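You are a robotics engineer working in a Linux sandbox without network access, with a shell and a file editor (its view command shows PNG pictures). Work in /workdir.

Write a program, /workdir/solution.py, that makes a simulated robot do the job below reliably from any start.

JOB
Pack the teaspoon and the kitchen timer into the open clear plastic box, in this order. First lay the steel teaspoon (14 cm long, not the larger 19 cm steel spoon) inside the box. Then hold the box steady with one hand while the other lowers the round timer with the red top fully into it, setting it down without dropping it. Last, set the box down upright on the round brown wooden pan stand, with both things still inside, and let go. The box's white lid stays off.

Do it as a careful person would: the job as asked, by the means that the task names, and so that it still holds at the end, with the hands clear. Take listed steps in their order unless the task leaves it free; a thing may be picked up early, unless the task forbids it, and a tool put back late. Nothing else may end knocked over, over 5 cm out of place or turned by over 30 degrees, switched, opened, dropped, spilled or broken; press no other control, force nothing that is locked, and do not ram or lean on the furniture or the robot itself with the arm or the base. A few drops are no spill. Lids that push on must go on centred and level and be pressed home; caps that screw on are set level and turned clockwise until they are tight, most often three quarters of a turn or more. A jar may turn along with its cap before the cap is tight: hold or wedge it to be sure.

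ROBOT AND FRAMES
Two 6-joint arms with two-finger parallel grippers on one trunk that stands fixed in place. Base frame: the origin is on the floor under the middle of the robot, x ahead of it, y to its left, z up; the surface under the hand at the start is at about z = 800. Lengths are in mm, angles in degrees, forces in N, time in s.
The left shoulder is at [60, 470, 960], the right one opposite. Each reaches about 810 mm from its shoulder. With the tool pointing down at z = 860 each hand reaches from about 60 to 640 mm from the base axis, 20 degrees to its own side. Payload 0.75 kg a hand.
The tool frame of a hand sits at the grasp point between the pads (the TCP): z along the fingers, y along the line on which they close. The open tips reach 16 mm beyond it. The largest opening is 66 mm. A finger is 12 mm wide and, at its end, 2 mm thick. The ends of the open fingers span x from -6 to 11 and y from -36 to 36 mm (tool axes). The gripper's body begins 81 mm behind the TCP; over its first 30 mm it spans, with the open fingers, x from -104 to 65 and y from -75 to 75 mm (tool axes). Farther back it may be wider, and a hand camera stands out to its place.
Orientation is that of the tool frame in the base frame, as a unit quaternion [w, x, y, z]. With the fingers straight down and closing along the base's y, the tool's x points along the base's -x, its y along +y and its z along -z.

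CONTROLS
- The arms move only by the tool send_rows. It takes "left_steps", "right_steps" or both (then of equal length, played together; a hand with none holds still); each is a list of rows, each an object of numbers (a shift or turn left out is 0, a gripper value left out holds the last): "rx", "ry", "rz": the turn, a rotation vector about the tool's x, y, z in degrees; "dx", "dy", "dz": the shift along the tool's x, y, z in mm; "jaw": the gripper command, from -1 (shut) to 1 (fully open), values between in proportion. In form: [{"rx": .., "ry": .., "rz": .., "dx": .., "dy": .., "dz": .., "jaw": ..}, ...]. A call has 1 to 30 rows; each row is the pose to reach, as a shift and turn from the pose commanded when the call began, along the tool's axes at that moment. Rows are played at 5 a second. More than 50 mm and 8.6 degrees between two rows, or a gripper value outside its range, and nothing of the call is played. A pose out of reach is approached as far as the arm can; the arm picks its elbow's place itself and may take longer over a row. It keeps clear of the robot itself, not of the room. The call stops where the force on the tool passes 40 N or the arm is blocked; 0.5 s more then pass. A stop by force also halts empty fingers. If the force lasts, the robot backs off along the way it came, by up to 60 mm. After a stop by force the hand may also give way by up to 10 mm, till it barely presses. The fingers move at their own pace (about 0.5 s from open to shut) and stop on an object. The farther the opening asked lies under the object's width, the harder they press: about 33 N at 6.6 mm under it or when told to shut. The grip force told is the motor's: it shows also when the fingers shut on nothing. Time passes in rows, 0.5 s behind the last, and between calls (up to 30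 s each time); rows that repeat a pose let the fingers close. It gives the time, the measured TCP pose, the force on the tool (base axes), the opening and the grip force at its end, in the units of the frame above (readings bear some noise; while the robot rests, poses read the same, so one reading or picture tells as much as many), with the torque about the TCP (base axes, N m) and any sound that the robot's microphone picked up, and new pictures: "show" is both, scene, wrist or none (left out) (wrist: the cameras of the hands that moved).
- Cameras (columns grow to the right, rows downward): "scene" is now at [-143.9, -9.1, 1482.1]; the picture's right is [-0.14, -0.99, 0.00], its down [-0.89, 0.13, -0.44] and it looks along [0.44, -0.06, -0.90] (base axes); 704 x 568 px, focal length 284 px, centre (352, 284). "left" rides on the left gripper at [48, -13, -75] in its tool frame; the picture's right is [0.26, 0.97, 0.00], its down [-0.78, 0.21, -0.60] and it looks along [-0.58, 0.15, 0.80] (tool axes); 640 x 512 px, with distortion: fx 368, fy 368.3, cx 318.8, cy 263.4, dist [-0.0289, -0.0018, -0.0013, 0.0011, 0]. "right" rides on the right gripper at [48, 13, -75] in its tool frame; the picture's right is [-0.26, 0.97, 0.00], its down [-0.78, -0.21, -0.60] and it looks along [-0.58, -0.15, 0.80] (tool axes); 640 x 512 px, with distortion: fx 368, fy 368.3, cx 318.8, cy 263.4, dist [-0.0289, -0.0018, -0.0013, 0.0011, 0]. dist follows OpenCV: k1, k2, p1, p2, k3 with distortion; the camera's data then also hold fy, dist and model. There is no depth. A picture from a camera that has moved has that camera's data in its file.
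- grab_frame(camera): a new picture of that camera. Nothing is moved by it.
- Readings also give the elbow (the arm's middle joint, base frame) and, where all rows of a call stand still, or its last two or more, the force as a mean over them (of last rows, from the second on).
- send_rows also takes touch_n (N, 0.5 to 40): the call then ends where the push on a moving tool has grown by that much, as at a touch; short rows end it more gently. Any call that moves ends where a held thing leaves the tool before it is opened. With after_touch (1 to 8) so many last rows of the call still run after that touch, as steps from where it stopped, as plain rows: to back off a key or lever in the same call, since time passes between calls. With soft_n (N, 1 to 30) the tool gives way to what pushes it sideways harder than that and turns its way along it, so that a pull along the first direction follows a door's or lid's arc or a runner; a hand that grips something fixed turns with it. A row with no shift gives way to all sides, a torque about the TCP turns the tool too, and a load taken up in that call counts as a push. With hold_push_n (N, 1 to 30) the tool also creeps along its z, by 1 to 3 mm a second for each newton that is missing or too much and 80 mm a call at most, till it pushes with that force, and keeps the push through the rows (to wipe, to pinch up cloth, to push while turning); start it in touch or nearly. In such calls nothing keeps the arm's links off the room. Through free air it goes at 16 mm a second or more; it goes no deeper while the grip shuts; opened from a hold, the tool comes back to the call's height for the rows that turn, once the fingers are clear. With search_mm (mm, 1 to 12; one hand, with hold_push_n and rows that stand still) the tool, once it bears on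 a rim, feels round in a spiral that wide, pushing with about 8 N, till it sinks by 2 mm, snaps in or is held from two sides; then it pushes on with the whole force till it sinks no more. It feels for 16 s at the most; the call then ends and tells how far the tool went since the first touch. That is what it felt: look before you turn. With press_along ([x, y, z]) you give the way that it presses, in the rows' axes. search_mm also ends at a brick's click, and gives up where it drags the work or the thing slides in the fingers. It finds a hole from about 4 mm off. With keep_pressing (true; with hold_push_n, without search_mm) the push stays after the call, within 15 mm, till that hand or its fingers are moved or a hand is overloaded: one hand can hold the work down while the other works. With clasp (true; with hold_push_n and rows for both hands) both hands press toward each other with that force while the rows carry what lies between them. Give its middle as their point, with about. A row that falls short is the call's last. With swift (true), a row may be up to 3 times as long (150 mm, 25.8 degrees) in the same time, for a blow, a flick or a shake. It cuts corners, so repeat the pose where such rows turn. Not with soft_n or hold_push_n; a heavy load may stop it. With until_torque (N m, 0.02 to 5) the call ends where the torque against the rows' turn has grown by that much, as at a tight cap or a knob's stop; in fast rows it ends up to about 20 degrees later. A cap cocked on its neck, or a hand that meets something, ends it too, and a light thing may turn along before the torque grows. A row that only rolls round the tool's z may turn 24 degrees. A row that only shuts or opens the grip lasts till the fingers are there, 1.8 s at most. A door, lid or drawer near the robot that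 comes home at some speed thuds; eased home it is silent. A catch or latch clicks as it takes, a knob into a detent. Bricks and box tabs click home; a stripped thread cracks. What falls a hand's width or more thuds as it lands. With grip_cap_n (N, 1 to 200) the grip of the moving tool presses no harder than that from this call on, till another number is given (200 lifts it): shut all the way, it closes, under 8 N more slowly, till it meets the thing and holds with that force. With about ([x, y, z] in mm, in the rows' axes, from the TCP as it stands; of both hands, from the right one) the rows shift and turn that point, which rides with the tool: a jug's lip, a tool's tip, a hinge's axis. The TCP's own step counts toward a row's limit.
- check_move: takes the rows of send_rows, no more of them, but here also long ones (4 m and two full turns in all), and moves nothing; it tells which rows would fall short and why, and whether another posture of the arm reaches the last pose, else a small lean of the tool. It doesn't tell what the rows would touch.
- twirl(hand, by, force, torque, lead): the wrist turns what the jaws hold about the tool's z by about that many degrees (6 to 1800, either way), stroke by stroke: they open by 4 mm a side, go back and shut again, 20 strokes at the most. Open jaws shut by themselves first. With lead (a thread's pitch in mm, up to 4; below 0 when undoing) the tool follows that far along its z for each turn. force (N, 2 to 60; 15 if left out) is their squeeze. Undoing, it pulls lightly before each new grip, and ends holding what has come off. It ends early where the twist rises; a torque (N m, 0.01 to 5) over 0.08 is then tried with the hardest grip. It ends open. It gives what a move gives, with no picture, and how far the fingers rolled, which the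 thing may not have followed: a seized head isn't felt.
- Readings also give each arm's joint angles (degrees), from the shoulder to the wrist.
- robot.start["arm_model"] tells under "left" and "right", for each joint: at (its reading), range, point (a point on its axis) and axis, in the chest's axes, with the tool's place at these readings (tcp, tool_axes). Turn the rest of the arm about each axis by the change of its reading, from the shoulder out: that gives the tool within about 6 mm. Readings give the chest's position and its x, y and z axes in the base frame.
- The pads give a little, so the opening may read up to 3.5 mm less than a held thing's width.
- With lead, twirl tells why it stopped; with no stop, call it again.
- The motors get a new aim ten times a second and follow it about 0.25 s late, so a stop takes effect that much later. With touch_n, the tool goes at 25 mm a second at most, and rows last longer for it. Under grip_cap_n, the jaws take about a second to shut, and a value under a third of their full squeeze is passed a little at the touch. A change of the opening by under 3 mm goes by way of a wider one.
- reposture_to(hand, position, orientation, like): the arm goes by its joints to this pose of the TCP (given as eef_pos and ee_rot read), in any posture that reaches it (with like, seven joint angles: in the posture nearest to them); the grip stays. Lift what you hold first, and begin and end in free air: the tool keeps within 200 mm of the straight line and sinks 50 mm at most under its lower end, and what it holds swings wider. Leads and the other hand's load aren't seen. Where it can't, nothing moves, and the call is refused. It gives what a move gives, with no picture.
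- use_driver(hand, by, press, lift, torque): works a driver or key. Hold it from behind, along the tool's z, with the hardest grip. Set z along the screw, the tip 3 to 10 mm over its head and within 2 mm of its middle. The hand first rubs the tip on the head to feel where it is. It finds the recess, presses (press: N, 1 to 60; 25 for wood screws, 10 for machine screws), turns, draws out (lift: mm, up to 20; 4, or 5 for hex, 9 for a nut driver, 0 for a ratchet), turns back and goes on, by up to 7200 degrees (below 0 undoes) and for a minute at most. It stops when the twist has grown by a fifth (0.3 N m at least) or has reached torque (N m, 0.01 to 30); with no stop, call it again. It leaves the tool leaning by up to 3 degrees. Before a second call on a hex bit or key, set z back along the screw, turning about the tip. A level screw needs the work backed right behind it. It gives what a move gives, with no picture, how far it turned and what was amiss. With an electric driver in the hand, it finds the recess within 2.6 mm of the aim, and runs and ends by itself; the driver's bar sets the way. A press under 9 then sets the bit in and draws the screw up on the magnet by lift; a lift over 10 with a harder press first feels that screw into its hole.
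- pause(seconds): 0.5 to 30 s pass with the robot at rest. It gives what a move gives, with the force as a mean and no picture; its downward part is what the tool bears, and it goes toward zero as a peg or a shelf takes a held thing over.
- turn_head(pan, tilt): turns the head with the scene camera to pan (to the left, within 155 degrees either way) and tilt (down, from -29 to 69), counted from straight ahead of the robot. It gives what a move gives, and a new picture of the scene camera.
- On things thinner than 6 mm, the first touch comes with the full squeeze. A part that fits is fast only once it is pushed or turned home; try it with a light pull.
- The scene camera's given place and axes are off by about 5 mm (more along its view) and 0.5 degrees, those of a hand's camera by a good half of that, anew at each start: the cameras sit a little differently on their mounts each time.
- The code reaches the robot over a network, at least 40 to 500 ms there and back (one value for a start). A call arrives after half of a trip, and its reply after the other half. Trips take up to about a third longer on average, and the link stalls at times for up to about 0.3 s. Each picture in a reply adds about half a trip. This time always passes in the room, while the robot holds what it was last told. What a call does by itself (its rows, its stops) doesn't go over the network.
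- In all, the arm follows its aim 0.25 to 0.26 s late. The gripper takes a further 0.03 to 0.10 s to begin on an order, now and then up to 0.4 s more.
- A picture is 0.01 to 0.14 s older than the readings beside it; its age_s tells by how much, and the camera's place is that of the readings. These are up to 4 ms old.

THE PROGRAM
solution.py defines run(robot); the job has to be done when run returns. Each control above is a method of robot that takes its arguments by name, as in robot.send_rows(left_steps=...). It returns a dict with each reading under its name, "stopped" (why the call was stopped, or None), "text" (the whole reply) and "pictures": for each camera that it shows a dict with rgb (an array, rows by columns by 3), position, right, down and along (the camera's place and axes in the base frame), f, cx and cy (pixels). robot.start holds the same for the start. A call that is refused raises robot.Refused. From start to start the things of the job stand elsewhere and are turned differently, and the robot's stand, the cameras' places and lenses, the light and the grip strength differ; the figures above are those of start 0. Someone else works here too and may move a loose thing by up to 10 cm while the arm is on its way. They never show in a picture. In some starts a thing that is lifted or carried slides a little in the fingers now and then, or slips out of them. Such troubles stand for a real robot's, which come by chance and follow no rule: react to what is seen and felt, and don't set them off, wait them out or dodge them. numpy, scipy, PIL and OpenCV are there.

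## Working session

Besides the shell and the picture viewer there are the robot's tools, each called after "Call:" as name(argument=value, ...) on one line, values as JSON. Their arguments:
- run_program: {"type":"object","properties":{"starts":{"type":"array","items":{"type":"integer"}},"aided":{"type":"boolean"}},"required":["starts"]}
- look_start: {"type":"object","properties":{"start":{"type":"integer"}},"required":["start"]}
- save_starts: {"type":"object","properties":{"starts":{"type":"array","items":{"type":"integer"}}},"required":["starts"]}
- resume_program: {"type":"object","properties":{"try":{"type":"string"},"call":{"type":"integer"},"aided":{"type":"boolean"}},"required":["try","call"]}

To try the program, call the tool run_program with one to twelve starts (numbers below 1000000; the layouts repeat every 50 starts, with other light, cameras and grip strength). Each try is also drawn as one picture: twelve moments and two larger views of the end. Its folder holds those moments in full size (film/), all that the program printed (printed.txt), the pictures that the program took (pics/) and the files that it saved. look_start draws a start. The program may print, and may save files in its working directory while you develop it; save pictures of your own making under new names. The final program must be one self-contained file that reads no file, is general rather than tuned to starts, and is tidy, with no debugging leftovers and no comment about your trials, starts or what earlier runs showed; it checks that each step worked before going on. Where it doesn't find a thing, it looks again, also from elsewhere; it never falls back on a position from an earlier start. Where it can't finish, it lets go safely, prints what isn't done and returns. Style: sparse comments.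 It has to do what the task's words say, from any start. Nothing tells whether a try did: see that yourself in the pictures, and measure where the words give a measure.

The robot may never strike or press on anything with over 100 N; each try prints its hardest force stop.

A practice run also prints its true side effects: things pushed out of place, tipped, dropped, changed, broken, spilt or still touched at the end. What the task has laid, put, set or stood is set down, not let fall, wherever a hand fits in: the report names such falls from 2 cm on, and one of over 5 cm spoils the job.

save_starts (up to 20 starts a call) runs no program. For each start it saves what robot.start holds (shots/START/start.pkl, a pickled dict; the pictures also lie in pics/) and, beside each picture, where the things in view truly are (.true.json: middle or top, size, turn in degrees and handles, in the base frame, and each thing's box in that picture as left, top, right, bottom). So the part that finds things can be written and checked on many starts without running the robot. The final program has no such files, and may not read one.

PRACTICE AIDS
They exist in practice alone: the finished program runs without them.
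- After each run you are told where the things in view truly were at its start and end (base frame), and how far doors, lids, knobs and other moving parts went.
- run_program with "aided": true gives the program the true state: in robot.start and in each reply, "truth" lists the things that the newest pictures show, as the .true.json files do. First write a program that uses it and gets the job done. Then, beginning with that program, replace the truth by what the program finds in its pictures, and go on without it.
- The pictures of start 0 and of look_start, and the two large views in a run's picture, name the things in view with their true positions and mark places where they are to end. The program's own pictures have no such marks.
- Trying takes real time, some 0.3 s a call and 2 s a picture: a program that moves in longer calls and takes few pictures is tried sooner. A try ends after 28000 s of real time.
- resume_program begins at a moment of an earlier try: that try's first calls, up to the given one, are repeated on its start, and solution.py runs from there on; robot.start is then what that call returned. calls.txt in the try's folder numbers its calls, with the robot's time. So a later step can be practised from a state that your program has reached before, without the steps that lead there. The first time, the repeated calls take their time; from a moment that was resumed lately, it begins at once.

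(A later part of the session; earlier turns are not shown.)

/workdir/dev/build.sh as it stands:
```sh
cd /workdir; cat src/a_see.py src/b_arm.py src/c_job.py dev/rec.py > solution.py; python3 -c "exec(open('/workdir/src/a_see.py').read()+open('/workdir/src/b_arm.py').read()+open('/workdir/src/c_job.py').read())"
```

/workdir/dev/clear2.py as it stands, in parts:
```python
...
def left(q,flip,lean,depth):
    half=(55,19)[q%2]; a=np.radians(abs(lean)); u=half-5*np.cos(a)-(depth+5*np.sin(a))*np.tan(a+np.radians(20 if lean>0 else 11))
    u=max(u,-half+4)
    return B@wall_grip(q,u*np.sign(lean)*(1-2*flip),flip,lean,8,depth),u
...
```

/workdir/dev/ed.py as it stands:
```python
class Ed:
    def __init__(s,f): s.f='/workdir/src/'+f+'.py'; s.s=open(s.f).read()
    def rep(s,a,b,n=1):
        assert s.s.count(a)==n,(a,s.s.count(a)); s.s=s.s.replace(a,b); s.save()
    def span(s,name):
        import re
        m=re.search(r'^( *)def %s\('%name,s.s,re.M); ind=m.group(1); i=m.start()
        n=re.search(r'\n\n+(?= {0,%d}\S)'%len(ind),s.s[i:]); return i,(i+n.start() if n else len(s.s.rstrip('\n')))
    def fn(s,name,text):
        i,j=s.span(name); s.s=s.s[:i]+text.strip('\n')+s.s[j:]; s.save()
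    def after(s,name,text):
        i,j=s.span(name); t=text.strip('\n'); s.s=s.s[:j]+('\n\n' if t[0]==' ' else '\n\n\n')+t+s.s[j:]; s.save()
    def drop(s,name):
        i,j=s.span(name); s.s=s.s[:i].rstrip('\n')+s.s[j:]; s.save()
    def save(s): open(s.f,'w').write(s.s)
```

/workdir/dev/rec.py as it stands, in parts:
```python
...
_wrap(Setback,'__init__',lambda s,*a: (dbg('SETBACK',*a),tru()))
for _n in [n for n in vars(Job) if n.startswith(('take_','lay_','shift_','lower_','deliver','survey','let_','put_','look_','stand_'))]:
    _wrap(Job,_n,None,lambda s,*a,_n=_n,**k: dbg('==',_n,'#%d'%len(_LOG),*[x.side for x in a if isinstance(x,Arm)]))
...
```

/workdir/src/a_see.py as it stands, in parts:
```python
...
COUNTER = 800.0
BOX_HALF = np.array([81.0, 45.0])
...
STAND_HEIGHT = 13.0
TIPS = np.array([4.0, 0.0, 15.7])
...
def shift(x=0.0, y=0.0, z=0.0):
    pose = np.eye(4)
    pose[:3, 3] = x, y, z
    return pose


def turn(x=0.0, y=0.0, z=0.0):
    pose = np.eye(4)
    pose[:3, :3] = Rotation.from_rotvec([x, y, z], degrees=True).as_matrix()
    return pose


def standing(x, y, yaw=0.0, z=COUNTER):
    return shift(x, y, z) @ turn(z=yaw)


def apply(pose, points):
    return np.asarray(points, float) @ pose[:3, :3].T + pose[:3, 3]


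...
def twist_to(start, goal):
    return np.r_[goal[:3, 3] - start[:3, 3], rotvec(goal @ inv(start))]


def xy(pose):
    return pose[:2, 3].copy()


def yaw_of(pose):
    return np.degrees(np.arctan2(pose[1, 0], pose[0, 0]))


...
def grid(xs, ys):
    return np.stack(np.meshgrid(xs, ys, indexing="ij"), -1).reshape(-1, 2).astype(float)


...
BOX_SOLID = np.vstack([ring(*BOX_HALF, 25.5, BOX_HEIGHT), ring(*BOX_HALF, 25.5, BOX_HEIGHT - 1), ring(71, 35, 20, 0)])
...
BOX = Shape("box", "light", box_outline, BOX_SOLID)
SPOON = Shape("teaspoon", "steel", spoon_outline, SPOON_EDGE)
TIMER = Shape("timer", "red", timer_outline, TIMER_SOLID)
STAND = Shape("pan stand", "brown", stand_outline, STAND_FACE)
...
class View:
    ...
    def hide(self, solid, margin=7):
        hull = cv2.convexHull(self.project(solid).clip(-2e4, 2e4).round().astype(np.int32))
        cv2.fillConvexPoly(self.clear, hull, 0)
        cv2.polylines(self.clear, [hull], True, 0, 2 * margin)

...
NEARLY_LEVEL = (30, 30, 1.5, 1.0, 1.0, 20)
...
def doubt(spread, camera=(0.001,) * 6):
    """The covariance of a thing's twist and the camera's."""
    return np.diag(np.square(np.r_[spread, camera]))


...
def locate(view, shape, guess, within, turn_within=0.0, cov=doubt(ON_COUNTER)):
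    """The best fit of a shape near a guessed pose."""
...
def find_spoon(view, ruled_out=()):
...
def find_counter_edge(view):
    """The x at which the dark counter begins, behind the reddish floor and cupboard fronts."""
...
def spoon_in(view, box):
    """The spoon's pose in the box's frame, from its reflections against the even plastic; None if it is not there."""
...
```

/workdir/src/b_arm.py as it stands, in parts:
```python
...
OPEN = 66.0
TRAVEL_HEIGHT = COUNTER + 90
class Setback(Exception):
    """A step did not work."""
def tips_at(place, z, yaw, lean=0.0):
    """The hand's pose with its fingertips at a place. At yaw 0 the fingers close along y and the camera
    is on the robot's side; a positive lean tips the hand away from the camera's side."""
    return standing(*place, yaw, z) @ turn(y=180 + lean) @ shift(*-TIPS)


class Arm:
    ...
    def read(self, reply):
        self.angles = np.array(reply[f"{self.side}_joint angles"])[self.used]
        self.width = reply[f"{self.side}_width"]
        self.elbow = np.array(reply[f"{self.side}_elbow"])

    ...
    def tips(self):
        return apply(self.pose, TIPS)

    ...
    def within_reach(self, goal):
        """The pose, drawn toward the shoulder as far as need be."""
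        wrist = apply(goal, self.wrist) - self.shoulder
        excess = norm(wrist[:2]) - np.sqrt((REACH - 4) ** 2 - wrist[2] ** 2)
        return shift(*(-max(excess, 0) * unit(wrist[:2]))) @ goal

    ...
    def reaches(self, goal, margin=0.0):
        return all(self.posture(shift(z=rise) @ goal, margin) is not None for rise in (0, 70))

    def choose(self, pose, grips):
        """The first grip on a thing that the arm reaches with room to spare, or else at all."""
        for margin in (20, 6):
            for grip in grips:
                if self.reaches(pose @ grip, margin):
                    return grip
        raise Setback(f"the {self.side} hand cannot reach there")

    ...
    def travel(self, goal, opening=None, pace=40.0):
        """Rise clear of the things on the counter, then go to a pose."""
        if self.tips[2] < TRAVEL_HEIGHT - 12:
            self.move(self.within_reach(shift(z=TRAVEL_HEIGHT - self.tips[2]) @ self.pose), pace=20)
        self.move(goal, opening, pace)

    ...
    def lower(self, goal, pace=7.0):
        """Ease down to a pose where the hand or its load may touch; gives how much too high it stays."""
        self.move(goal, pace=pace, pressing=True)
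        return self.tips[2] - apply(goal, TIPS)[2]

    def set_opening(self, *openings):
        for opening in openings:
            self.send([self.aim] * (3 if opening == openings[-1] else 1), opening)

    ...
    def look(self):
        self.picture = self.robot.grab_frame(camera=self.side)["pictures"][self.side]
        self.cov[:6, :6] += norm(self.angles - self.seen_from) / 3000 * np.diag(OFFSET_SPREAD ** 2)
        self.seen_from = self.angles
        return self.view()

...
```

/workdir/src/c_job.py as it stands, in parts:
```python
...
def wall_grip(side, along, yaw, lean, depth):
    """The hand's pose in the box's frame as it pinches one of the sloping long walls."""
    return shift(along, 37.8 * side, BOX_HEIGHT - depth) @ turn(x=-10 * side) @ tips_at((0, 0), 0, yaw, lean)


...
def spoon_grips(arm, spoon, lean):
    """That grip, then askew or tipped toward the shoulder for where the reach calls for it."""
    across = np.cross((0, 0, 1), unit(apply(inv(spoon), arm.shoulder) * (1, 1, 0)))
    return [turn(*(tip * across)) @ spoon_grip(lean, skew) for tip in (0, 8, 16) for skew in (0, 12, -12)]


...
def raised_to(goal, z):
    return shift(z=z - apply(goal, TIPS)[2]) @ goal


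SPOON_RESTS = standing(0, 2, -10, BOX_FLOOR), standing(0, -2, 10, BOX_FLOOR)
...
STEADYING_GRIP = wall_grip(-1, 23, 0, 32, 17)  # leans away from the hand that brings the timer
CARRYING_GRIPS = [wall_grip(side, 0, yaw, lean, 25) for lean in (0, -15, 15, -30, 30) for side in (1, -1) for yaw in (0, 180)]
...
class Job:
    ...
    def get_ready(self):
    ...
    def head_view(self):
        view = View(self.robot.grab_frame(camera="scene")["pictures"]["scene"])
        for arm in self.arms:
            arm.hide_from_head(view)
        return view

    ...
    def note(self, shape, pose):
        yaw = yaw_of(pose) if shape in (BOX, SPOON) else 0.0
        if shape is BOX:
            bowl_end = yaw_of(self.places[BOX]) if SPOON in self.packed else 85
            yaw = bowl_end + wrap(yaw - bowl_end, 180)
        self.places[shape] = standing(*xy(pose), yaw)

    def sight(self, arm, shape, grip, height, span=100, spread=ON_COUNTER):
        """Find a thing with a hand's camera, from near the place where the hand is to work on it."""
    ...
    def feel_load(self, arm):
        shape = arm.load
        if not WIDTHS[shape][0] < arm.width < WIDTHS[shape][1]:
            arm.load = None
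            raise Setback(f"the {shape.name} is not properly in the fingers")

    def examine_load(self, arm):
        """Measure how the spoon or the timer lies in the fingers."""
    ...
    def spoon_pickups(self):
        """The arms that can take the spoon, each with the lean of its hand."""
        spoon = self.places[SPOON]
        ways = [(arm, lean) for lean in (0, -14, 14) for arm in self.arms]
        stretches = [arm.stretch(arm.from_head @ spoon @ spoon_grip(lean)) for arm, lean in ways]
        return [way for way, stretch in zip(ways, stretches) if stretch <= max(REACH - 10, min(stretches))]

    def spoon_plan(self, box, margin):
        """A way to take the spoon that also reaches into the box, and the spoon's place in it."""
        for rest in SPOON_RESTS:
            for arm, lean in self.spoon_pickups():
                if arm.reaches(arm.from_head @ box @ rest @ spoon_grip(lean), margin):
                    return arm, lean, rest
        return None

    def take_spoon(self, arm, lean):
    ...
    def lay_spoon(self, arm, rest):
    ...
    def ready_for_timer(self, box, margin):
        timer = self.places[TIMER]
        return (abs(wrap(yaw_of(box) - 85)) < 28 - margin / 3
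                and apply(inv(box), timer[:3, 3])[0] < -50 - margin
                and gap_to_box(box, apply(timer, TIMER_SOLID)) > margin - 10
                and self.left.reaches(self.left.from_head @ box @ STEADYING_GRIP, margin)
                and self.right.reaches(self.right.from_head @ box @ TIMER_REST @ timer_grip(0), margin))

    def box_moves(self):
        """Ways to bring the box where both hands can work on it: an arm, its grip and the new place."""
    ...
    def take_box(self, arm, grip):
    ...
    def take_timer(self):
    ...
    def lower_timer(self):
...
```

View /tmp/a.png

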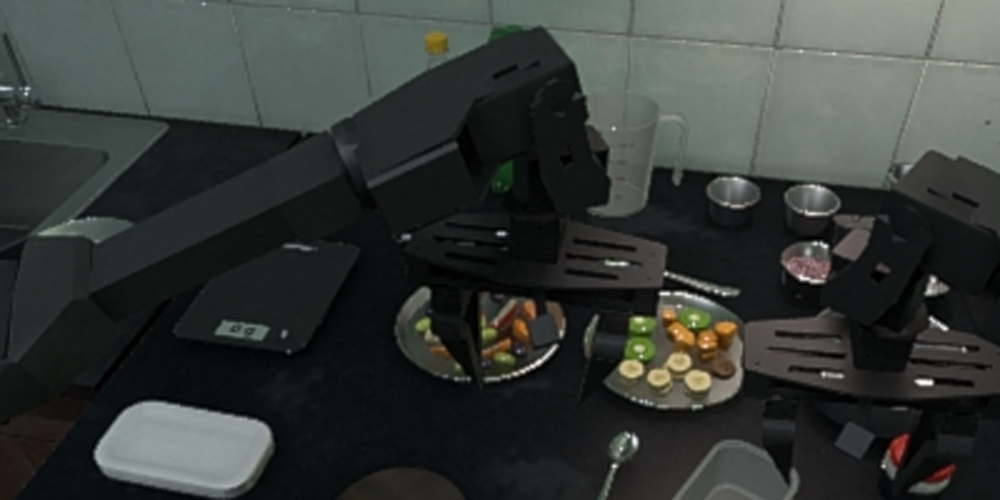

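```bash
cd /workdir/dev; python3 - <<'E'
from ed import Ed
e=Ed('a_see')
e.rep('''    return [result for _, result in fits]
''','''    return [result for _, result in fits if result.seen > 0.6]
''')
e=Ed('b_arm')
e.rep('''            reply = self.robot.send_rows(**{f"{self.side}_steps": rows})
''','''            try:
                reply = self.robot.send_rows(**{f"{self.side}_steps": rows})
            except self.robot.Refused as refusal:
                reply = dict(self.robot.pause(seconds=0.5), stopped=f"refused ({refusal})")
''')
e=Ed('c_job')
e.rep('''CARRYING_GRIPS = [wall_grip(side, 0, yaw, lean, 25) for lean in (0, -15, 15, -30, 30) for side in (1, -1) for yaw in (0, 180)]
WIDTHS = {SPOON: (1.5, 12), TIMER: (54, 64), BOX: (1.5, 8)}
RELEASES = {SPOON: (13,), TIMER: (60, OPEN), BOX: (3, 6.5, 10, 24)}
''','''CARRYING_GRIPS = [wall_grip(side, 0, yaw, lean, 25)
                  for lean in (0, -15, 15, -30, 30) for side in (1, -1) for yaw in (0, 180)]
WIDTHS = {SPOON: (1.5, 12), TIMER: (54, 64), BOX: (1.5, 8)}
RELEASES = {SPOON: (13,), TIMER: (60, OPEN), BOX: (3, 6.5, 10, 24)}
LIFTS = {SPOON: 75, TIMER: 72, BOX: 25}
WORK_PLACES = {SPOON: (330, 160), BOX: (320, -10), TIMER: (340, -260)}
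FINDERS = {BOX: find_box, TIMER: find_timer, STAND: find_stand}
LOOKOUTS = ((300, 130), -10), ((400, 200), -75), ((290, 330), 0)  # places and yaws for the left hand
''')
e.rep('''        self.packed = set()
        self.edge = None
''','''        self.packed = set()
        self.not_spoons = []
        self.edge = None
''')
e.fn('park','''
    def park(self, *arms):
        for arm in arms:
            goal = tips_at((310, 350 * arm.outward), TRAVEL_HEIGHT if arm.load else COUNTER + 190, 0)
            if norm(twist_to(arm.pose, goal)) > 25:
                arm.travel(goal, None if arm.load else OPEN)

    def holder(self, shape):
        return next((arm for arm in self.arms if arm.load is shape), None)

    # looking
''')
e.fn('survey','''
    def survey(self):
        """Find the things with the hands out of the way."""
        self.park(self.right, self.left)
        view = self.head_view()
        self.edge = self.edge or find_counter_edge(view)
        for shape in (BOX, TIMER, SPOON, STAND):
            if shape is SPOON and (SPOON in self.packed or self.holder(SPOON)):
                continue
            if not (self.look_for(shape, view) or shape is SPOON and self.look_into_box() or self.look_around(shape)):
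                raise Setback(f"the {shape.name} is not to be seen")

    def look_for(self, shape, view):
        if shape is STAND and STAND in self.places:
            view.hide(apply(self.places[BOX], BOX_SOLID), 4)
            if stand_is_at(view, self.places[STAND]):
                return True
        result = find_spoon(view, self.not_spoons) if shape is SPOON else FINDERS[shape](view)
        if result:
            self.note(shape, result.pose)
        return bool(result)

    def look_around(self, shape):
        """Search with the free hands' cameras, and with the head's while each hand is elsewhere."""
        for arm in self.arms:
            for (x, y), yaw in () if arm.load else LOOKOUTS:
                arm.travel(arm.within_reach(tips_at((x, y * arm.outward), COUNTER + 220, yaw * arm.outward, 8)))
                arm.look()
                view = arm.view(zoom=0.35)
                view.pose = inv(arm.from_head) @ view.pose
                if self.look_for(shape, self.head_view()) or self.look_for(shape, view):
                    self.park(arm)
                    return True
            self.park(arm)
        return False

    def look_into_box(self):
        """True if the spoon lies in the box."""
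        arm = self.left if xy(self.places[BOX])[1] > 0 else self.right
        box = self.sight(arm, BOX, tips_at((0, 0), 0, -90 * arm.outward - 90), 130)
        rest = spoon_in(arm.view(), box)
        self.park(arm)
        if rest is not None:
            self.packed.add(SPOON)
            self.places[BOX] = self.places[BOX] @ turn(z=180 * (rest[0, 0] < 0))
        return rest is not None
''')
e.fn('close_on','''
    # handling

    def close_on(self, arm, shape, pose):
        arm.set_opening(*((19, 15, 11, 7.5, 4, 0) if shape is BOX else (0,)))
        arm.load, arm.held = shape, inv(arm.pose) @ pose
        self.feel_load(arm)
''')
e.fn('release','''
    def release(self, arm):
        openings, arm.load = RELEASES.get(arm.load, (arm.width + 14,)), None
        arm.set_opening(*openings)
        arm.move(raised_to(arm.pose, COUNTER + 95), pace=14)

    def set_down(self, arm, goal, pace):
        """Lower the load till it rests, and let go."""
        short = arm.lower(goal, pace)
        if 3 < short < 14 and arm.load is BOX:
            arm.lower(goal, pace)
        self.feel_load(arm)
        if short >= 14:
            raise Setback(f"the {arm.load.name} does not go all the way down")
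        self.release(arm)

    def carry(self, arm, place):
        """Move the load to a place on the counter."""
        goal = arm.from_head @ place @ inv(arm.held)
        above = shift(z=LIFTS[arm.load]) @ goal
        if arm.tips[2] < apply(above, TIPS)[2]:
            arm.move(raised_to(arm.pose, apply(above, TIPS)[2]), pace=9)
        arm.move(shift(z=-3) @ above, pace=20)
        self.places[arm.load] = place
        self.set_down(arm, goal, 7)

    def put_down(self, arm, near):
        """Set the load down on a free spot of the counter."""
        shape = arm.load
        others = np.vstack([apply(pose, other.solid)[:, :2] for other, pose in self.places.items() if other is not shape])
        spots = sorted(grid(self.edge + np.arange(60, 220, 20), range(-360, 361, 20)), key=lambda spot: norm(spot - near))
        for spot in spots:
            for turned in (0, 45, -45):
                place = standing(*spot, yaw_of(arm.pose @ arm.held) + turned)
                points = apply(place, shape.solid)[:, :2]
                on_counter = self.edge + 15 < points[:, 0].min() and points[:, 0].max() < self.edge + 260
                if on_counter and cdist(points, others).min() > 35 and arm.reaches(arm.from_head @ place @ inv(arm.held), 20):
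                    return self.carry(arm, place)
        raise Setback(f"there is no room to put the {shape.name} down")

    def free_hands(self, keep=None):
        """Set down what the hands still hold and withdraw them, the one at the box last."""
        for arm in sorted(self.arms, key=lambda arm: arm.load is BOX):
            arm.read(self.robot.pause(seconds=0.5))
            if arm.load:
                with suppress(Setback):
                    self.feel_load(arm)
            if arm.load and (arm.pose @ arm.held)[2, 3] > COUNTER + 6:
                if arm.load is not keep:
                    self.put_down(arm, WORK_PLACES[arm.load])
            elif arm.tips[2] < COUNTER + 75:
                self.release(arm)
''')
e.drop2=None
s=e.s; i=s.rindex('    def carry(self, arm, place, lift)'); j=s.index('    def shift_box'); e.s=s[:i]+s[j:]; e.save()
e.rep('''        arm.lower(goal)
        self.examine_load(arm)
        self.feel_load(arm)
        self.release(arm)
''','''        self.set_down(arm, goal, 7)
''')
e.rep('''        arm.lower(goal, 5)
        self.feel_load(arm)
        self.release(arm)
''','''        self.set_down(arm, goal, 5)
''')
e.rep('''        self.packed.add(SPOON)

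    # the box
''','''        self.packed.add(SPOON)

    def pack_spoon(self):
        arm, box = self.holder(SPOON), self.places[BOX]
        if arm:
            for rest in SPOON_RESTS:
                if arm.reaches(arm.from_head @ box @ rest @ inv(arm.held), 15):
                    return self.lay_spoon(arm, rest)
            return self.put_down(arm, WORK_PLACES[SPOON])
        plan = self.spoon_plan(box, 20)
        if plan is None:
            return self.make_room()
        arm, lean, rest = plan
        self.take_spoon(arm, lean)
        return self.lay_spoon(arm, rest)

    # the box
''')
e.fn('shift_box','''
    def make_room(self):
        """Bring the box to where both hands reach it, or first clear away what hinders that."""
        move = next(self.box_moves(), None)
        if move:
            arm, grip, goal = move
            self.take_box(arm, grip)
            self.carry(arm, goal)
        elif SPOON not in self.packed and norm(xy(self.places[TIMER]) - WORK_PLACES[BOX]) > norm(xy(self.places[SPOON]) - WORK_PLACES[BOX]):
            arm, lean = self.spoon_pickups()[0]
            self.take_spoon(arm, lean)
            self.put_down(arm, WORK_PLACES[SPOON])
        else:
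            self.take_timer()
            self.put_down(self.right, WORK_PLACES[TIMER])
''')
e.fn('deliver','''
    def deliver(self):
        """Carry the box, held in the left hand, onto the stand."""
        arm = self.left
        box, pinch = arm.pose @ arm.held, apply(inv(arm.held), TIPS)
        arm.held = arm.held @ shift(*pinch) @ turn(x=4 * np.sign(pinch[1])) @ shift(*-pinch)  # it droops once lifted
        grips = [standing(0, 0, yaw_of(box) + turned, STAND_HEIGHT) @ inv(arm.held) for turned in (0, 25, -25, 50, -50)]
        self.places[BOX] = inv(arm.from_head) @ box
        self.look_for(STAND, self.head_view())
        arm.move(standing(*xy(box), yaw_of(box), COUNTER + 42) @ inv(arm.held), pace=8)
        for _ in range(3):
            stand = arm.from_head @ self.places[STAND]
            goal = stand @ arm.choose(stand, grips)
            arm.move(shift(z=22) @ goal, pace=20)
            self.feel_load(arm)
            view = self.head_view()
            result = locate(view, BOX, inv(arm.from_head) @ arm.pose @ arm.held, 24, 8, doubt((30, 30, 1, 3, 3, 5)))
            if result.match > 0.55:
                arm.from_head = shift(*(xy(arm.pose @ arm.held) - xy(result.pose)))
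            self.places[BOX] = inv(arm.from_head) @ arm.pose @ arm.held
            if not self.look_for(STAND, view):
                raise Setback("the pan stand is not where it was")
            if norm(xy(self.places[STAND]) - xy(self.places[BOX])) < 8:
                break
        self.set_down(arm, goal, 5)

    def check_result(self):
        self.park(self.left)
        view = self.head_view()
        guess = standing(*xy(self.places[STAND]), yaw_of(self.places[BOX]), COUNTER + STAND_HEIGHT)
        box = locate(view, BOX, guess, 24, 8, doubt(NEARLY_LEVEL))
        timer = locate(view, TIMER, box.pose @ shift(z=12), 40)
        if box.match < 0.5 or norm(xy(box.pose) - xy(guess)) > 20:
            raise Setback("the box is not on the middle of the stand")
        if timer.match < 0.5:
            raise Setback("the timer is not in the box")
''')
e.fn('advance','''
    def advance(self):
        """Take the next step. True once all is done."""
        self.survey()
        box = self.places[BOX]
        timer = apply(inv(box), self.places[TIMER][:3, 3])
        if SPOON not in self.packed:
            self.pack_spoon()
            return False
        if (abs(timer[:2]) < BOX_HALF - 15).all():
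            self.packed.add(TIMER)
            grips = [shift(25 if timer[0] < 0 else -25) @ grip for grip in CARRYING_GRIPS[:12]]
            self.take_box(self.left, self.left.choose(self.left.from_head @ box, grips + [STEADYING_GRIP]))
        else:
            self.packed.discard(TIMER)
            if not self.ready_for_timer(box, 22):
                self.make_room()
                return False
            self.take_box(self.left, STEADYING_GRIP)
            self.lower_timer()
        self.deliver()
        self.check_result()
        return True
''')
e.fn('run','''
def run(robot):
    job = Job(robot)
    with suppress(Setback):
        job.get_ready()
    for _ in range(16):
        try:
            if job.advance():
                print("The box stands on the pan stand with the teaspoon and the timer in it.")
                return
        except Setback as setback:
            print(f"Trying again: {setback}.")
            with suppress(Setback):
                job.free_hands(keep=SPOON)
    with suppress(Setback):
        job.free_hands()
        job.park(job.right, job.left)
    left_out = [f"the {shape.name} is not in the box" for shape in (SPOON, TIMER) if shape not in job.packed]
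    print("Not done:", ", ".join(left_out + ["the box is not properly on the pan stand."]))
''')
e=Ed('a_see')
e.rep('from collections import namedtuple\n','from collections import namedtuple\nfrom contextlib import suppress\n')
e.rep('from scipy.spatial.transform','from scipy.spatial.distance import cdist\nfrom scipy.spatial.transform')
e.after('find_stand','''
def stand_is_at(view, pose):
    result = locate(view, STAND, pose, 8)
    return result.match > 0.65 and norm(xy(result.pose) - xy(pose)) < 8
''')
E
cd ..; sh dev/build.sh; grep -h "pan stand m" runs/01[34]*/log.txt | head -20; grep -hB1 "pan stand m" runs/01[34]*/log.txt | grep box | head -12; grep -h " P$" runs/01[34]*/log.txt | awk '{print $(NF-1)}' | tr -d ']' | sort -n | tail -8 | tr '\n' ' '
```

```text
  v024 #111 pan stand m1.00 s0.37 f0.37 d [-1.  -0.9  0.   0.  -0.   0.3]
  v027 #113 pan stand m1.00 s0.29 f0.29 d [-0.3 -0.4 -0.  -0.  -0.  -0.8]
  v024 #108 pan stand m1.00 s0.38 f0.38 d [-2.1 -1.3  0.   0.   0.   2.7]
  v027 #114 pan stand m0.96 s0.22 f0.20 d [-1.6 -0.5  0.   0.   0.   1. ]
  v024 #112 pan stand m1.00 s0.27 f0.27 d [-0.8 -0.3  0.  -0.   0.   1.6]
  v023 #111 box m0.96 s0.82 f0.81 d [-0.5 -1.5 -0.6  1.1  0.4 -4.9]
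  v026 #113 box m0.95 s0.84 f0.81 d [ 3.7 -0.8 -0.8  0.  -2.5 -0.9]
  v023 #108 box m0.89 s0.78 f0.77 d [-3.2  9.  -0.4  6.1  1.9 -5.9]
  v026 #114 box m0.88 s0.92 f0.77 d [-6.7  0.1 -0.7 -1.4 -1.4 -2.1]
  v023 #112 box m0.98 s0.84 f0.78 d [ 2.3  0.6 -0.3  1.1 -1.1 -1. ]
3.6 4.5 4.9 5.3 5.6 5.8 5.9 6.4 
```

```bash
cd /workdir/dev; python3 - <<'E'
from ed import Ed
e=Ed('c_job')
e.fn('put_down','''
    def put_down(self, arm):
        """Set the load down on a free spot of the counter, handy for what comes next."""
        shape = arm.load
        others = np.vstack([apply(pose, other.solid[::4] * share)[:, :2]
                            for other, pose in self.places.items() if other is not shape for share in (0.5, 1)])

        def cost(place):
            points = apply(place, shape.solid[::2])[:, :2]
            room = min(cdist(points, others).min(), 145 - abs(points[:, 0] - self.edge - 135).max())
            return norm(xy(place) - WORK_PLACES[shape]) + 30 * max(0, 40 - room)

        places = [standing(*spot, yaw_of(arm.pose @ arm.held) + turned) for turned in (0, 45, -45)
                  for spot in grid(self.edge + np.arange(60, 220, 20), range(-360, 361, 20))]
        grip = arm.choose(arm.from_head, [place @ inv(arm.held) for place in sorted(places, key=cost)])
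        self.carry(arm, grip @ arm.held)
''')
e.rep('self.put_down(arm, WORK_PLACES[arm.load])','self.put_down(arm)')
e.rep('self.put_down(arm, WORK_PLACES[SPOON])','self.put_down(arm)',2)
e.rep('self.put_down(self.right, WORK_PLACES[TIMER])','self.put_down(self.right)')
e.rep('''        spoon = self.sight(arm, SPOON, arm.choose(guess, spoon_grips(arm, guess, lean)), 100)
''','''        grip = arm.choose(guess, spoon_grips(arm, guess, lean))
        self.not_spoons.append(xy(self.places[SPOON]))  # till a close look confirms it
        spoon = self.sight(arm, SPOON, grip, 100)
        self.not_spoons.clear()
''')
e.rep('''                raise Setback(f"the {shape.name} is not to be seen")
''','''                self.not_spoons.clear()
                raise Setback(f"the {shape.name} is not to be seen")
''')
e.rep('''        self.survey()
        box = self.places[BOX]
''','''        self.free_hands(keep=SPOON)
        self.survey()
        box = self.places[BOX]
''')
e.rep('''            with suppress(Setback):
                job.free_hands(keep=SPOON)
''','')
E
sed -i "s/'let_','put_','look_','stand_'/'make_','put_','look_around','look_into','check_'/" rec.py; cd ..; sh dev/build.sh
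```

```text
(no output)
```

Call:
run_program(starts=[8,13,14,15,16,17,18,19], aided=true)

```text
start 8: the program ran to its end; ended at 189 s after 125 calls; force stops 0; side effects: none; picture: runs/015_start8/film.png
truly, at the start (base frame, mm): teaspoon middle [420.0, 90.0, 807.0], turned 0.0 degrees; food box middle [391.0, -39.0, 830.0], turned -120.0 degrees; kitchen timer middle [314.0, -268.0, 817.0], turned -149.0 degrees; wooden pan stand middle [384.0, 238.0, 807.0], turned 157.0 degrees; dial middle [314.0, -268.0, 848.0], turned to 0.0 degrees (shut 0.0, open 355.0); banana slice middle [596.0, -32.0, 818.0], turned -41.0 degrees; banana slice middle [596.0, -31.0, 809.0], turned -35.0 degrees; banana slice middle [592.0, 13.0, 818.0], turned -84.0 degrees; banana slice middle [593.0, 11.0, 809.0], turned -76.0 degrees; spoilt banana slice middle [634.0, -60.0, 809.0], turned 96.0 degrees; banana slice middle [627.0, -7.0, 816.0], turned -34.0 degrees; banana slice middle [602.0, 47.0, 818.0], turned 30.0 degrees; banana slice middle [623.0, -5.0, 808.0], turned -27.0 degrees; banana slice middle [602.0, 46.0, 809.0], turned 21.0 degrees; mango cube middle [654.0, -37.0, 825.0], turned -153.0 degrees; round cake mould middle [645.0, -235.0, 829.0], turned -90.0 degrees
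truly, at the end (base frame, mm): teaspoon middle [378.0, 241.0, 824.0], turned 73.0 degrees; food box middle [380.0, 239.0, 843.0], turned -95.0 degrees; kitchen timer middle [380.0, 214.0, 840.0], turned -152.0 degrees; wooden pan stand middle [384.0, 238.0, 806.0], turned 157.0 degrees; dial middle [383.0, 207.0, 870.0], turned to 0.0 degrees (shut 0.0, open 355.0); lid middle [400.0, 499.0, 813.0], turned -90.0 degrees; green grape middle [582.0, 243.0, 812.0], turned -24.0 degrees; black grape middle [587.0, 220.0, 812.0], turned -111.0 degrees; orange segment middle [604.0, 261.0, 811.0], turned 95.0 degrees; left burner knob middle [579.0, -547.0, 856.0], turned to 0.0 degrees (shut 0.0, open 140.0); green grape middle [599.0, 198.0, 812.0], turned 82.0 degrees; green grape middle [640.0, 309.0, 812.0], turned -23.0 degrees; apple wedge middle [635.0, 275.0, 813.0], turned -82.0 degrees; orange segment middle [615.0, 213.0, 812.0], turned 141.0 degrees; round cake mould middle [645.0, -235.0, 829.0], turned -90.0 degrees; black grape middle [616.0, 182.0, 812.0], turned 69.0 degrees
truly, parts that move: dial turns from 0 (shut) to 355 (open) degrees: 0 at the start, 0 to 0.1 on the way, 0 at the end; kitchen scale tare button slides from 0 (shut) to 2 (open) mm: -0 at the start, -0 to -0 on the way, -0 at the end; left burner knob turns from 0 (shut) to 140 (open) degrees: 0 at the start, 0 to 0 on the way, 0 at the end; top drawer slides from 0 (shut) to 665 (open) mm: 0 at the start, 0 to 0 on the way, 0 at the end
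The box stands on the pan stand with the teaspoon and the timer in it.

start 13: the program ran to its end; ended at 182 s after 122 calls; force stops 0; side effects: none; picture: runs/015_start13/film.png
truly, at the start (base frame, mm): teaspoon middle [378.0, 106.0, 807.0], turned -177.0 degrees; food box middle [358.0, -4.0, 830.0], turned 5.0 degrees; kitchen timer middle [261.0, -222.0, 817.0], turned 59.0 degrees; wooden pan stand middle [279.0, 280.0, 807.0], turned -7.0 degrees; dial middle [261.0, -222.0, 848.0], turned to 0.0 degrees (shut 0.0, open 355.0); banana slice middle [546.0, -32.0, 818.0], turned -41.0 degrees; banana slice middle [546.0, -31.0, 809.0], turned -35.0 degrees; banana slice middle [542.0, 13.0, 818.0], turned -84.0 degrees; banana slice middle [543.0, 11.0, 809.0], turned -76.0 degrees; spoilt banana slice middle [584.0, -60.0, 809.0], turned 96.0 degrees; banana slice middle [577.0, -7.0, 816.0], turned -34.0 degrees; banana slice middle [552.0, 47.0, 818.0], turned 30.0 degrees; banana slice middle [573.0, -5.0, 808.0], turned -27.0 degrees; mango cube middle [604.0, -37.0, 825.0], turned -153.0 degrees; banana slice middle [552.0, 47.0, 809.0], turned 21.0 degrees; mango cube middle [604.0, -39.0, 812.0], turned -151.0 degrees
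truly, at the end (base frame, mm): teaspoon middle [273.0, 280.0, 824.0], turned 77.0 degrees; food box middle [276.0, 279.0, 843.0], turned 88.0 degrees; kitchen timer middle [276.0, 253.0, 840.0], turned 60.0 degrees; wooden pan stand middle [279.0, 280.0, 806.0], turned -7.0 degrees; dial middle [280.0, 246.0, 870.0], turned to 0.0 degrees (shut 0.0, open 355.0); lid middle [350.0, 499.0, 813.0], turned -90.0 degrees; green grape middle [532.0, 243.0, 812.0], turned -24.0 degrees; orange segment middle [554.0, 262.0, 811.0], turned 95.0 degrees; black grape middle [537.0, 220.0, 812.0], turned -111.0 degrees; left burner knob middle [529.0, -547.0, 856.0], turned to 0.0 degrees (shut 0.0, open 140.0); green grape middle [590.0, 309.0, 812.0], turned -23.0 degrees; green grape middle [549.0, 198.0, 812.0], turned 82.0 degrees; apple wedge middle [584.0, 276.0, 813.0], turned -82.0 degrees; orange segment middle [565.0, 213.0, 812.0], turned 141.0 degrees; green grape middle [589.0, 228.0, 812.0], turned -51.0 degrees; black grape middle [566.0, 182.0, 812.0], turned 69.0 degrees
truly, parts that move: dial turns from 0 (shut) to 355 (open) degrees: 0 at the start, 0 to 0 on the way, 0 at the end; kitchen scale tare button slides from 0 (shut) to 2 (open) mm: -0 at the start, -0 to -0 on the way, -0 at the end; left burner knob turns from 0 (shut) to 140 (open) degrees: 0 at the start, 0 to 0 on the way, 0 at the end; top drawer slides from 0 (shut) to 665 (open) mm: 0 at the start, 0 to 0 on the way, 0 at the end
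The box stands on the pan stand with the teaspoon and the timer in it.

start 14: the program ran to its end; ended at 201 s after 123 calls; force stops 0; side effects: none; picture: runs/015_start14/film.png
truly, at the start (base frame, mm): teaspoon middle [392.0, 156.0, 807.0], turned 42.0 degrees; food box middle [396.0, -16.0, 830.0], turned -1.0 degrees; kitchen timer middle [255.0, -94.0, 817.0], turned 158.0 degrees; wooden pan stand middle [349.0, 325.0, 807.0], turned 74.0 degrees; dial middle [255.0, -94.0, 848.0], turned to 0.0 degrees (shut 0.0, open 355.0); banana slice middle [552.0, 97.0, 818.0], turned 30.0 degrees; black grape middle [537.0, 270.0, 812.0], turned -111.0 degrees; banana slice middle [542.0, 63.0, 818.0], turned -84.0 degrees; green grape middle [549.0, 248.0, 812.0], turned 82.0 degrees; green grape middle [532.0, 293.0, 812.0], turned -24.0 degrees; banana slice middle [552.0, 96.0, 809.0], turned 21.0 degrees; banana slice middle [543.0, 61.0, 809.0], turned -76.0 degrees; black grape middle [566.0, 232.0, 812.0], turned 69.0 degrees; banana slice middle [546.0, 18.0, 818.0], turned -41.0 degrees; orange segment middle [565.0, 263.0, 812.0], turned 141.0 degrees; banana slice middle [546.0, 19.0, 809.0], turned -35.0 degrees
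truly, at the end (base frame, mm): teaspoon middle [346.0, 324.0, 824.0], turned 78.0 degrees; food box middle [344.0, 324.0, 843.0], turned 85.0 degrees; kitchen timer middle [338.0, 300.0, 841.0], turned 152.0 degrees; wooden pan stand middle [349.0, 325.0, 806.0], turned 74.0 degrees; dial middle [334.0, 295.0, 871.0], turned to 0.0 degrees (shut 0.0, open 355.0); lid middle [350.0, 549.0, 813.0], turned -90.0 degrees; left burner knob middle [529.0, -497.0, 856.0], turned to 0.0 degrees (shut 0.0, open 140.0); orange segment middle [554.0, 311.0, 811.0], turned 95.0 degrees; orange segment middle [565.0, 263.0, 812.0], turned 141.0 degrees; apple wedge middle [585.0, 325.0, 813.0], turned -82.0 degrees; steel plate of wedges and grapes middle [605.0, 290.0, 809.0], turned -90.0 degrees; orange segment middle [606.0, 236.0, 811.0], turned 41.0 degrees; apple wedge middle [629.0, 322.0, 812.0], turned -74.0 degrees; round cake mould middle [595.0, -185.0, 829.0], turned -90.0 degrees; apple wedge middle [630.0, 265.0, 814.0], turned 163.0 degrees; steel saucepan middle [647.0, -494.0, 970.0], turned 175.0 degrees
truly, parts that move: dial turns from 0 (shut) to 355 (open) degrees: 0 at the start, 0 to 0 on the way, 0 at the end; left burner knob turns from 0 (shut) to 140 (open) degrees: 0 at the start, 0 to 0 on the way, 0 at the end; top drawer slides from 0 (shut) to 665 (open) mm: 0 at the start, 0 to 0 on the way, 0 at the end
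The box stands on the pan stand with the teaspoon and the timer in it.

start 15: the program ran to its end; ended at 153 s after 90 calls; force stops 0; side effects: none; picture: runs/015_start15/film.png
truly, at the start (base frame, mm): teaspoon middle [385.0, 180.0, 807.0], turned 173.0 degrees; food box middle [353.0, 22.0, 830.0], turned 99.0 degrees; kitchen timer middle [325.0, -175.0, 817.0], turned 68.0 degrees; wooden pan stand middle [376.0, 326.0, 807.0], turned -12.0 degrees; dial middle [325.0, -175.0, 848.0], turned to 0.0 degrees (shut 0.0, open 355.0); banana slice middle [546.0, 18.0, 818.0], turned -41.0 degrees; banana slice middle [546.0, 19.0, 809.0], turned -35.0 degrees; banana slice middle [542.0, 63.0, 818.0], turned -84.0 degrees; banana slice middle [543.0, 61.0, 809.0], turned -76.0 degrees; black grape middle [537.0, 270.0, 812.0], turned -111.0 degrees; banana slice middle [552.0, 97.0, 818.0], turned 30.0 degrees; banana slice middle [577.0, 43.0, 816.0], turned -34.0 degrees; green grape middle [532.0, 293.0, 812.0], turned -24.0 degrees; spoilt banana slice middle [584.0, -10.0, 809.0], turned 96.0 degrees; banana slice middle [573.0, 45.0, 808.0], turned -27.0 degrees; green grape middle [549.0, 248.0, 812.0], turned 82.0 degrees
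truly, at the end (base frame, mm): teaspoon middle [374.0, 324.0, 824.0], turned 85.0 degrees; food box middle [376.0, 323.0, 843.0], turned 97.0 degrees; kitchen timer middle [381.0, 301.0, 841.0], turned 74.0 degrees; wooden pan stand middle [376.0, 326.0, 806.0], turned -12.0 degrees; dial middle [387.0, 295.0, 870.0], turned to 0.0 degrees (shut 0.0, open 355.0); lid middle [350.0, 549.0, 813.0], turned -90.0 degrees; green grape middle [532.0, 293.0, 812.0], turned -24.0 degrees; left burner knob middle [529.0, -497.0, 856.0], turned to 0.0 degrees (shut 0.0, open 140.0); black grape middle [537.0, 270.0, 812.0], turned -111.0 degrees; orange segment middle [554.0, 311.0, 811.0], turned 95.0 degrees; green grape middle [549.0, 248.0, 812.0], turned 82.0 degrees; orange segment middle [565.0, 263.0, 812.0], turned 141.0 degrees; apple wedge middle [585.0, 325.0, 813.0], turned -82.0 degrees; green grape middle [590.0, 359.0, 812.0], turned -23.0 degrees; black grape middle [566.0, 232.0, 812.0], turned 69.0 degrees; green grape middle [589.0, 278.0, 812.0], turned -51.0 degrees
truly, parts that move: dial turns from 0 (shut) to 355 (open) degrees: 0 at the start, 0 to 0.2 on the way, 0 at the end; left burner knob turns from 0 (shut) to 140 (open) degrees: 0 at the start, 0 to 0 on the way, 0 at the end; top drawer slides from 0 (shut) to 665 (open) mm: 0 at the start, 0 to 0 on the way, 0 at the end
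The box stands on the pan stand with the teaspoon and the timer in it.

start 16: the program ran to its end; ended at 198 s after 128 calls; force stops 0; side effects: none; picture: runs/015_start16/film.png
truly, at the start (base frame, mm): teaspoon middle [371.0, 107.0, 807.0], turned -30.0 degrees; food box middle [383.0, -30.0, 830.0], turned 3.0 degrees; kitchen timer middle [423.0, -146.0, 817.0], turned -8.0 degrees; wooden pan stand middle [370.0, 288.0, 807.0], turned -87.0 degrees; dial middle [423.0, -146.0, 848.0], turned to 0.0 degrees (shut 0.0, open 355.0); black grape middle [537.0, 220.0, 812.0], turned -111.0 degrees; green grape middle [532.0, 243.0, 812.0], turned -24.0 degrees; green grape middle [549.0, 198.0, 812.0], turned 82.0 degrees; black grape middle [566.0, 182.0, 812.0], turned 69.0 degrees; orange segment middle [565.0, 213.0, 812.0], turned 141.0 degrees; orange segment middle [554.0, 262.0, 811.0], turned 95.0 degrees; banana slice middle [552.0, 47.0, 818.0], turned 30.0 degrees; banana slice middle [542.0, 13.0, 818.0], turned -84.0 degrees; banana slice middle [552.0, 47.0, 809.0], turned 21.0 degrees; banana slice middle [546.0, -32.0, 818.0], turned -41.0 degrees; banana slice middle [543.0, 11.0, 809.0], turned -76.0 degrees
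truly, at the end (base frame, mm): teaspoon middle [365.0, 292.0, 824.0], turned 72.0 degrees; food box middle [366.0, 290.0, 843.0], turned 83.0 degrees; kitchen timer middle [365.0, 265.0, 841.0], turned -11.0 degrees; wooden pan stand middle [370.0, 288.0, 806.0], turned -87.0 degrees; dial middle [369.0, 258.0, 870.0], turned to 0.0 degrees (shut 0.0, open 355.0); lid middle [350.0, 499.0, 813.0], turned -90.0 degrees; green grape middle [532.0, 243.0, 812.0], turned -24.0 degrees; orange segment middle [554.0, 262.0, 811.0], turned 95.0 degrees; black grape middle [537.0, 220.0, 812.0], turned -111.0 degrees; left burner knob middle [529.0, -547.0, 856.0], turned to 0.0 degrees (shut 0.0, open 140.0); green grape middle [590.0, 309.0, 812.0], turned -23.0 degrees; green grape middle [549.0, 198.0, 812.0], turned 82.0 degrees; apple wedge middle [584.0, 276.0, 813.0], turned -82.0 degrees; orange segment middle [565.0, 213.0, 812.0], turned 141.0 degrees; round cake mould middle [595.0, -235.0, 829.0], turned -90.0 degrees; green grape middle [589.0, 228.0, 812.0], turned -51.0 degrees
truly, parts that move: dial turns from 0 (shut) to 355 (open) degrees: 0 at the start, 0 to 0.1 on the way, 0 at the end; left burner knob turns from 0 (shut) to 140 (open) degrees: 0 at the start, 0 to 0 on the way, 0 at the end; top drawer slides from 0 (shut) to 665 (open) mm: 0 at the start, 0 to 0 on the way, 0 at the end
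Trying again: the box is not where it was.
The box stands on the pan stand with the teaspoon and the timer in it.

start 17: the program ran to its end; ended at 181 s after 118 calls; force stops 0; side effects: none; picture: runs/015_start17/film.png
truly, at the start (base frame, mm): teaspoon middle [289.0, 59.0, 807.0], turned 123.0 degrees; food box middle [362.0, -123.0, 830.0], turned -56.0 degrees; kitchen timer middle [454.0, -302.0, 817.0], turned -73.0 degrees; wooden pan stand middle [348.0, 249.0, 807.0], turned 69.0 degrees; dial middle [454.0, -302.0, 848.0], turned to 0.0 degrees (shut 0.0, open 355.0); banana slice middle [546.0, -82.0, 818.0], turned -41.0 degrees; banana slice middle [546.0, -81.0, 809.0], turned -35.0 degrees; banana slice middle [542.0, -37.0, 818.0], turned -84.0 degrees; banana slice middle [543.0, -39.0, 809.0], turned -76.0 degrees; spoilt banana slice middle [584.0, -110.0, 809.0], turned 96.0 degrees; banana slice middle [577.0, -57.0, 816.0], turned -34.0 degrees; banana slice middle [552.0, -3.0, 818.0], turned 30.0 degrees; banana slice middle [573.0, -55.0, 808.0], turned -27.0 degrees; mango cube middle [604.0, -87.0, 825.0], turned -153.0 degrees; banana slice middle [552.0, -4.0, 809.0], turned 21.0 degrees; mango cube middle [604.0, -89.0, 812.0], turned -151.0 degrees
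truly, at the end (base frame, mm): teaspoon middle [340.0, 250.0, 824.0], turned 74.0 degrees; food box middle [341.0, 249.0, 843.0], turned -98.0 degrees; kitchen timer middle [340.0, 224.0, 841.0], turned -74.0 degrees; wooden pan stand middle [348.0, 249.0, 806.0], turned 69.0 degrees; dial middle [343.0, 217.0, 870.0], turned to 0.0 degrees (shut 0.0, open 355.0); lid middle [350.0, 449.0, 813.0], turned -90.0 degrees; green grape middle [532.0, 193.0, 812.0], turned -24.0 degrees; orange segment middle [554.0, 211.0, 811.0], turned 95.0 degrees; round cake mould middle [595.0, -285.0, 829.0], turned -90.0 degrees; black grape middle [537.0, 170.0, 812.0], turned -111.0 degrees; green grape middle [590.0, 259.0, 812.0], turned -23.0 degrees; apple wedge middle [585.0, 225.0, 813.0], turned -82.0 degrees; green grape middle [549.0, 148.0, 812.0], turned 82.0 degrees; orange segment middle [565.0, 163.0, 812.0], turned 141.0 degrees; black grape middle [623.0, 257.0, 812.0], turned -6.0 degrees; green grape middle [589.0, 178.0, 812.0], turned -51.0 degrees
truly, parts that move: dial turns from 0 (shut) to 355 (open) degrees: 0 at the start, 0 to 0 on the way, 0 at the end; left burner knob turns from 0 (shut) to 140 (open) degrees: 0 at the start, 0 to 0 on the way, 0 at the end; kitchen scale tare button slides from 0 (shut) to 2 (open) mm: -0 at the start, -0 to -0 on the way, -0 at the end; top drawer slides from 0 (shut) to 665 (open) mm: 0 at the start, 0 to 0 on the way, 0 at the end
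The box stands on the pan stand with the teaspoon and the timer in it.

start 18: the program ran to its end; ended at 615 s after 226 calls; force stops 0; side effects: none; picture: runs/015_start18/film.png
truly, at the start (base frame, mm): teaspoon middle [483.0, 95.0, 807.0], turned 129.0 degrees; food box middle [389.0, -126.0, 830.0], turned -9.0 degrees; kitchen timer middle [500.0, -323.0, 817.0], turned -24.0 degrees; wooden pan stand middle [442.0, 304.0, 807.0], turned -73.0 degrees; banana slice middle [602.0, 47.0, 818.0], turned 30.0 degrees; banana slice middle [592.0, 13.0, 818.0], turned -84.0 degrees; black grape middle [587.0, 220.0, 812.0], turned -111.0 degrees; banana slice middle [602.0, 47.0, 809.0], turned 21.0 degrees; banana slice middle [593.0, 11.0, 809.0], turned -76.0 degrees; green grape middle [599.0, 198.0, 812.0], turned 82.0 degrees; green grape middle [582.0, 243.0, 812.0], turned -24.0 degrees; black grape middle [616.0, 182.0, 812.0], turned 69.0 degrees; banana slice middle [596.0, -32.0, 818.0], turned -41.0 degrees; banana slice middle [596.0, -31.0, 809.0], turned -35.0 degrees; orange segment middle [615.0, 213.0, 812.0], turned 141.0 degrees; dial middle [500.0, -323.0, 848.0], turned to 0.0 degrees (shut 0.0, open 355.0)
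truly, at the end (base frame, mm): teaspoon middle [453.0, 12.0, 807.0], turned 138.0 degrees; food box middle [329.0, -24.0, 830.0], turned -94.0 degrees; kitchen timer middle [500.0, -323.0, 817.0], turned -24.0 degrees; wooden pan stand middle [442.0, 304.0, 807.0], turned -73.0 degrees; dial middle [500.0, -323.0, 848.0], turned to 0.0 degrees (shut 0.0, open 355.0); lid middle [400.0, 499.0, 813.0], turned -90.0 degrees; kitchen scale tare button middle [584.0, 465.0, 819.0], slid to -0.0 (shut 0.0, open 2.0); green grape middle [582.0, 243.0, 812.0], turned -24.0 degrees; left burner knob middle [579.0, -547.0, 856.0], turned to 0.0 degrees (shut 0.0, open 140.0); black grape middle [587.0, 220.0, 812.0], turned -111.0 degrees; orange segment middle [604.0, 262.0, 811.0], turned 95.0 degrees; green grape middle [599.0, 198.0, 812.0], turned 82.0 degrees; green grape middle [640.0, 309.0, 812.0], turned -23.0 degrees; apple wedge middle [634.0, 276.0, 813.0], turned -82.0 degrees; orange segment middle [615.0, 213.0, 812.0], turned 141.0 degrees; round cake mould middle [645.0, -235.0, 829.0], turned -90.0 degrees
truly, parts that move: dial turns from 0 (shut) to 355 (open) degrees: 0 at the start, 0 to 0 on the way, 0 at the end; kitchen scale tare button slides from 0 (shut) to 2 (open) mm: -0 at the start, -0 to -0 on the way, -0 at the end; left burner knob turns from 0 (shut) to 140 (open) degrees: 0 at the start, 0 to 0 on the way, 0 at the end
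Trying again: the teaspoon is not where it was.
Trying again: the teaspoon is not where it was.
Trying again: the teaspoon is not where it was.
Trying again: the teaspoon is not to be seen.
Trying again: the teaspoon is not where it was.
Trying again: the teaspoon is not where it was.
Trying again: the teaspoon is not to be seen.
Trying again: the teaspoon is not where it was.
Trying again: the teaspoon is not where it was.
Trying again: the teaspoon is not where it was.
Trying again: the teaspoon is not to be seen.
Trying again: the teaspoon is not where it was.
Trying again: the teaspoon is not where it was.
Trying again: the teaspoon is not where it was.
Trying again: the teaspoon is not to be seen.
Not done: the teaspoon is not in the box, the timer is not in the box, the box is not properly on the pan stand.

start 19: the program ran to its end; ended at 211 s after 117 calls; force stops 0; side effects: none; picture: runs/015_start19/film.png
truly, at the start (base frame, mm): teaspoon middle [396.0, 72.0, 807.0], turned 50.0 degrees; food box middle [344.0, -133.0, 830.0], turned 16.0 degrees; kitchen timer middle [420.0, -347.0, 817.0], turned 96.0 degrees; wooden pan stand middle [328.0, 298.0, 807.0], turned -122.0 degrees; dial middle [420.0, -347.0, 848.0], turned to 0.0 degrees (shut 0.0, open 355.0); banana slice middle [542.0, 13.0, 818.0], turned -84.0 degrees; banana slice middle [552.0, 47.0, 818.0], turned 30.0 degrees; banana slice middle [543.0, 11.0, 809.0], turned -76.0 degrees; banana slice middle [546.0, -32.0, 818.0], turned -41.0 degrees; banana slice middle [552.0, 46.0, 809.0], turned 21.0 degrees; banana slice middle [546.0, -31.0, 809.0], turned -35.0 degrees; round cake mould middle [595.0, -235.0, 829.0], turned -90.0 degrees; banana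 slice middle [577.0, -7.0, 816.0], turned -34.0 degrees; banana slice middle [573.0, -5.0, 808.0], turned -27.0 degrees; kiwi slice middle [593.0, 42.0, 813.0], turned 170.0 degrees; green grape middle [549.0, 198.0, 812.0], turned 82.0 degrees
truly, at the end (base frame, mm): teaspoon middle [325.0, 298.0, 824.0], turned 85.0 degrees; food box middle [327.0, 296.0, 843.0], turned 97.0 degrees; kitchen timer middle [332.0, 274.0, 841.0], turned 104.0 degrees; wooden pan stand middle [328.0, 298.0, 806.0], turned -122.0 degrees; dial middle [337.0, 268.0, 870.0], turned to 0.6 degrees (shut 0.0, open 355.0); lid middle [350.0, 499.0, 813.0], turned -90.0 degrees; green grape middle [532.0, 243.0, 812.0], turned -24.0 degrees; left burner knob middle [529.0, -547.0, 856.0], turned to 0.0 degrees (shut 0.0, open 140.0); black grape middle [537.0, 220.0, 812.0], turned -111.0 degrees; orange segment middle [554.0, 261.0, 811.0], turned 95.0 degrees; green grape middle [549.0, 198.0, 812.0], turned 82.0 degrees; green grape middle [590.0, 309.0, 812.0], turned -23.0 degrees; apple wedge middle [585.0, 275.0, 813.0], turned -82.0 degrees; orange segment middle [565.0, 213.0, 812.0], turned 141.0 degrees; round cake mould middle [595.0, -235.0, 829.0], turned -90.0 degrees; green grape middle [589.0, 228.0, 812.0], turned -51.0 degrees
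truly, parts that move: dial turns from 0 (shut) to 355 (open) degrees: 0 at the start, 0 to 0.7 on the way, 0.6 at the end; left burner knob turns from 0 (shut) to 140 (open) degrees: 0 at the start, 0 to 0 on the way, 0 at the end; top drawer slides from 0 (shut) to 665 (open) mm: 0 at the start, 0 to 0 on the way, 0 at the end
The box stands on the pan stand with the teaspoon and the timer in it.
```

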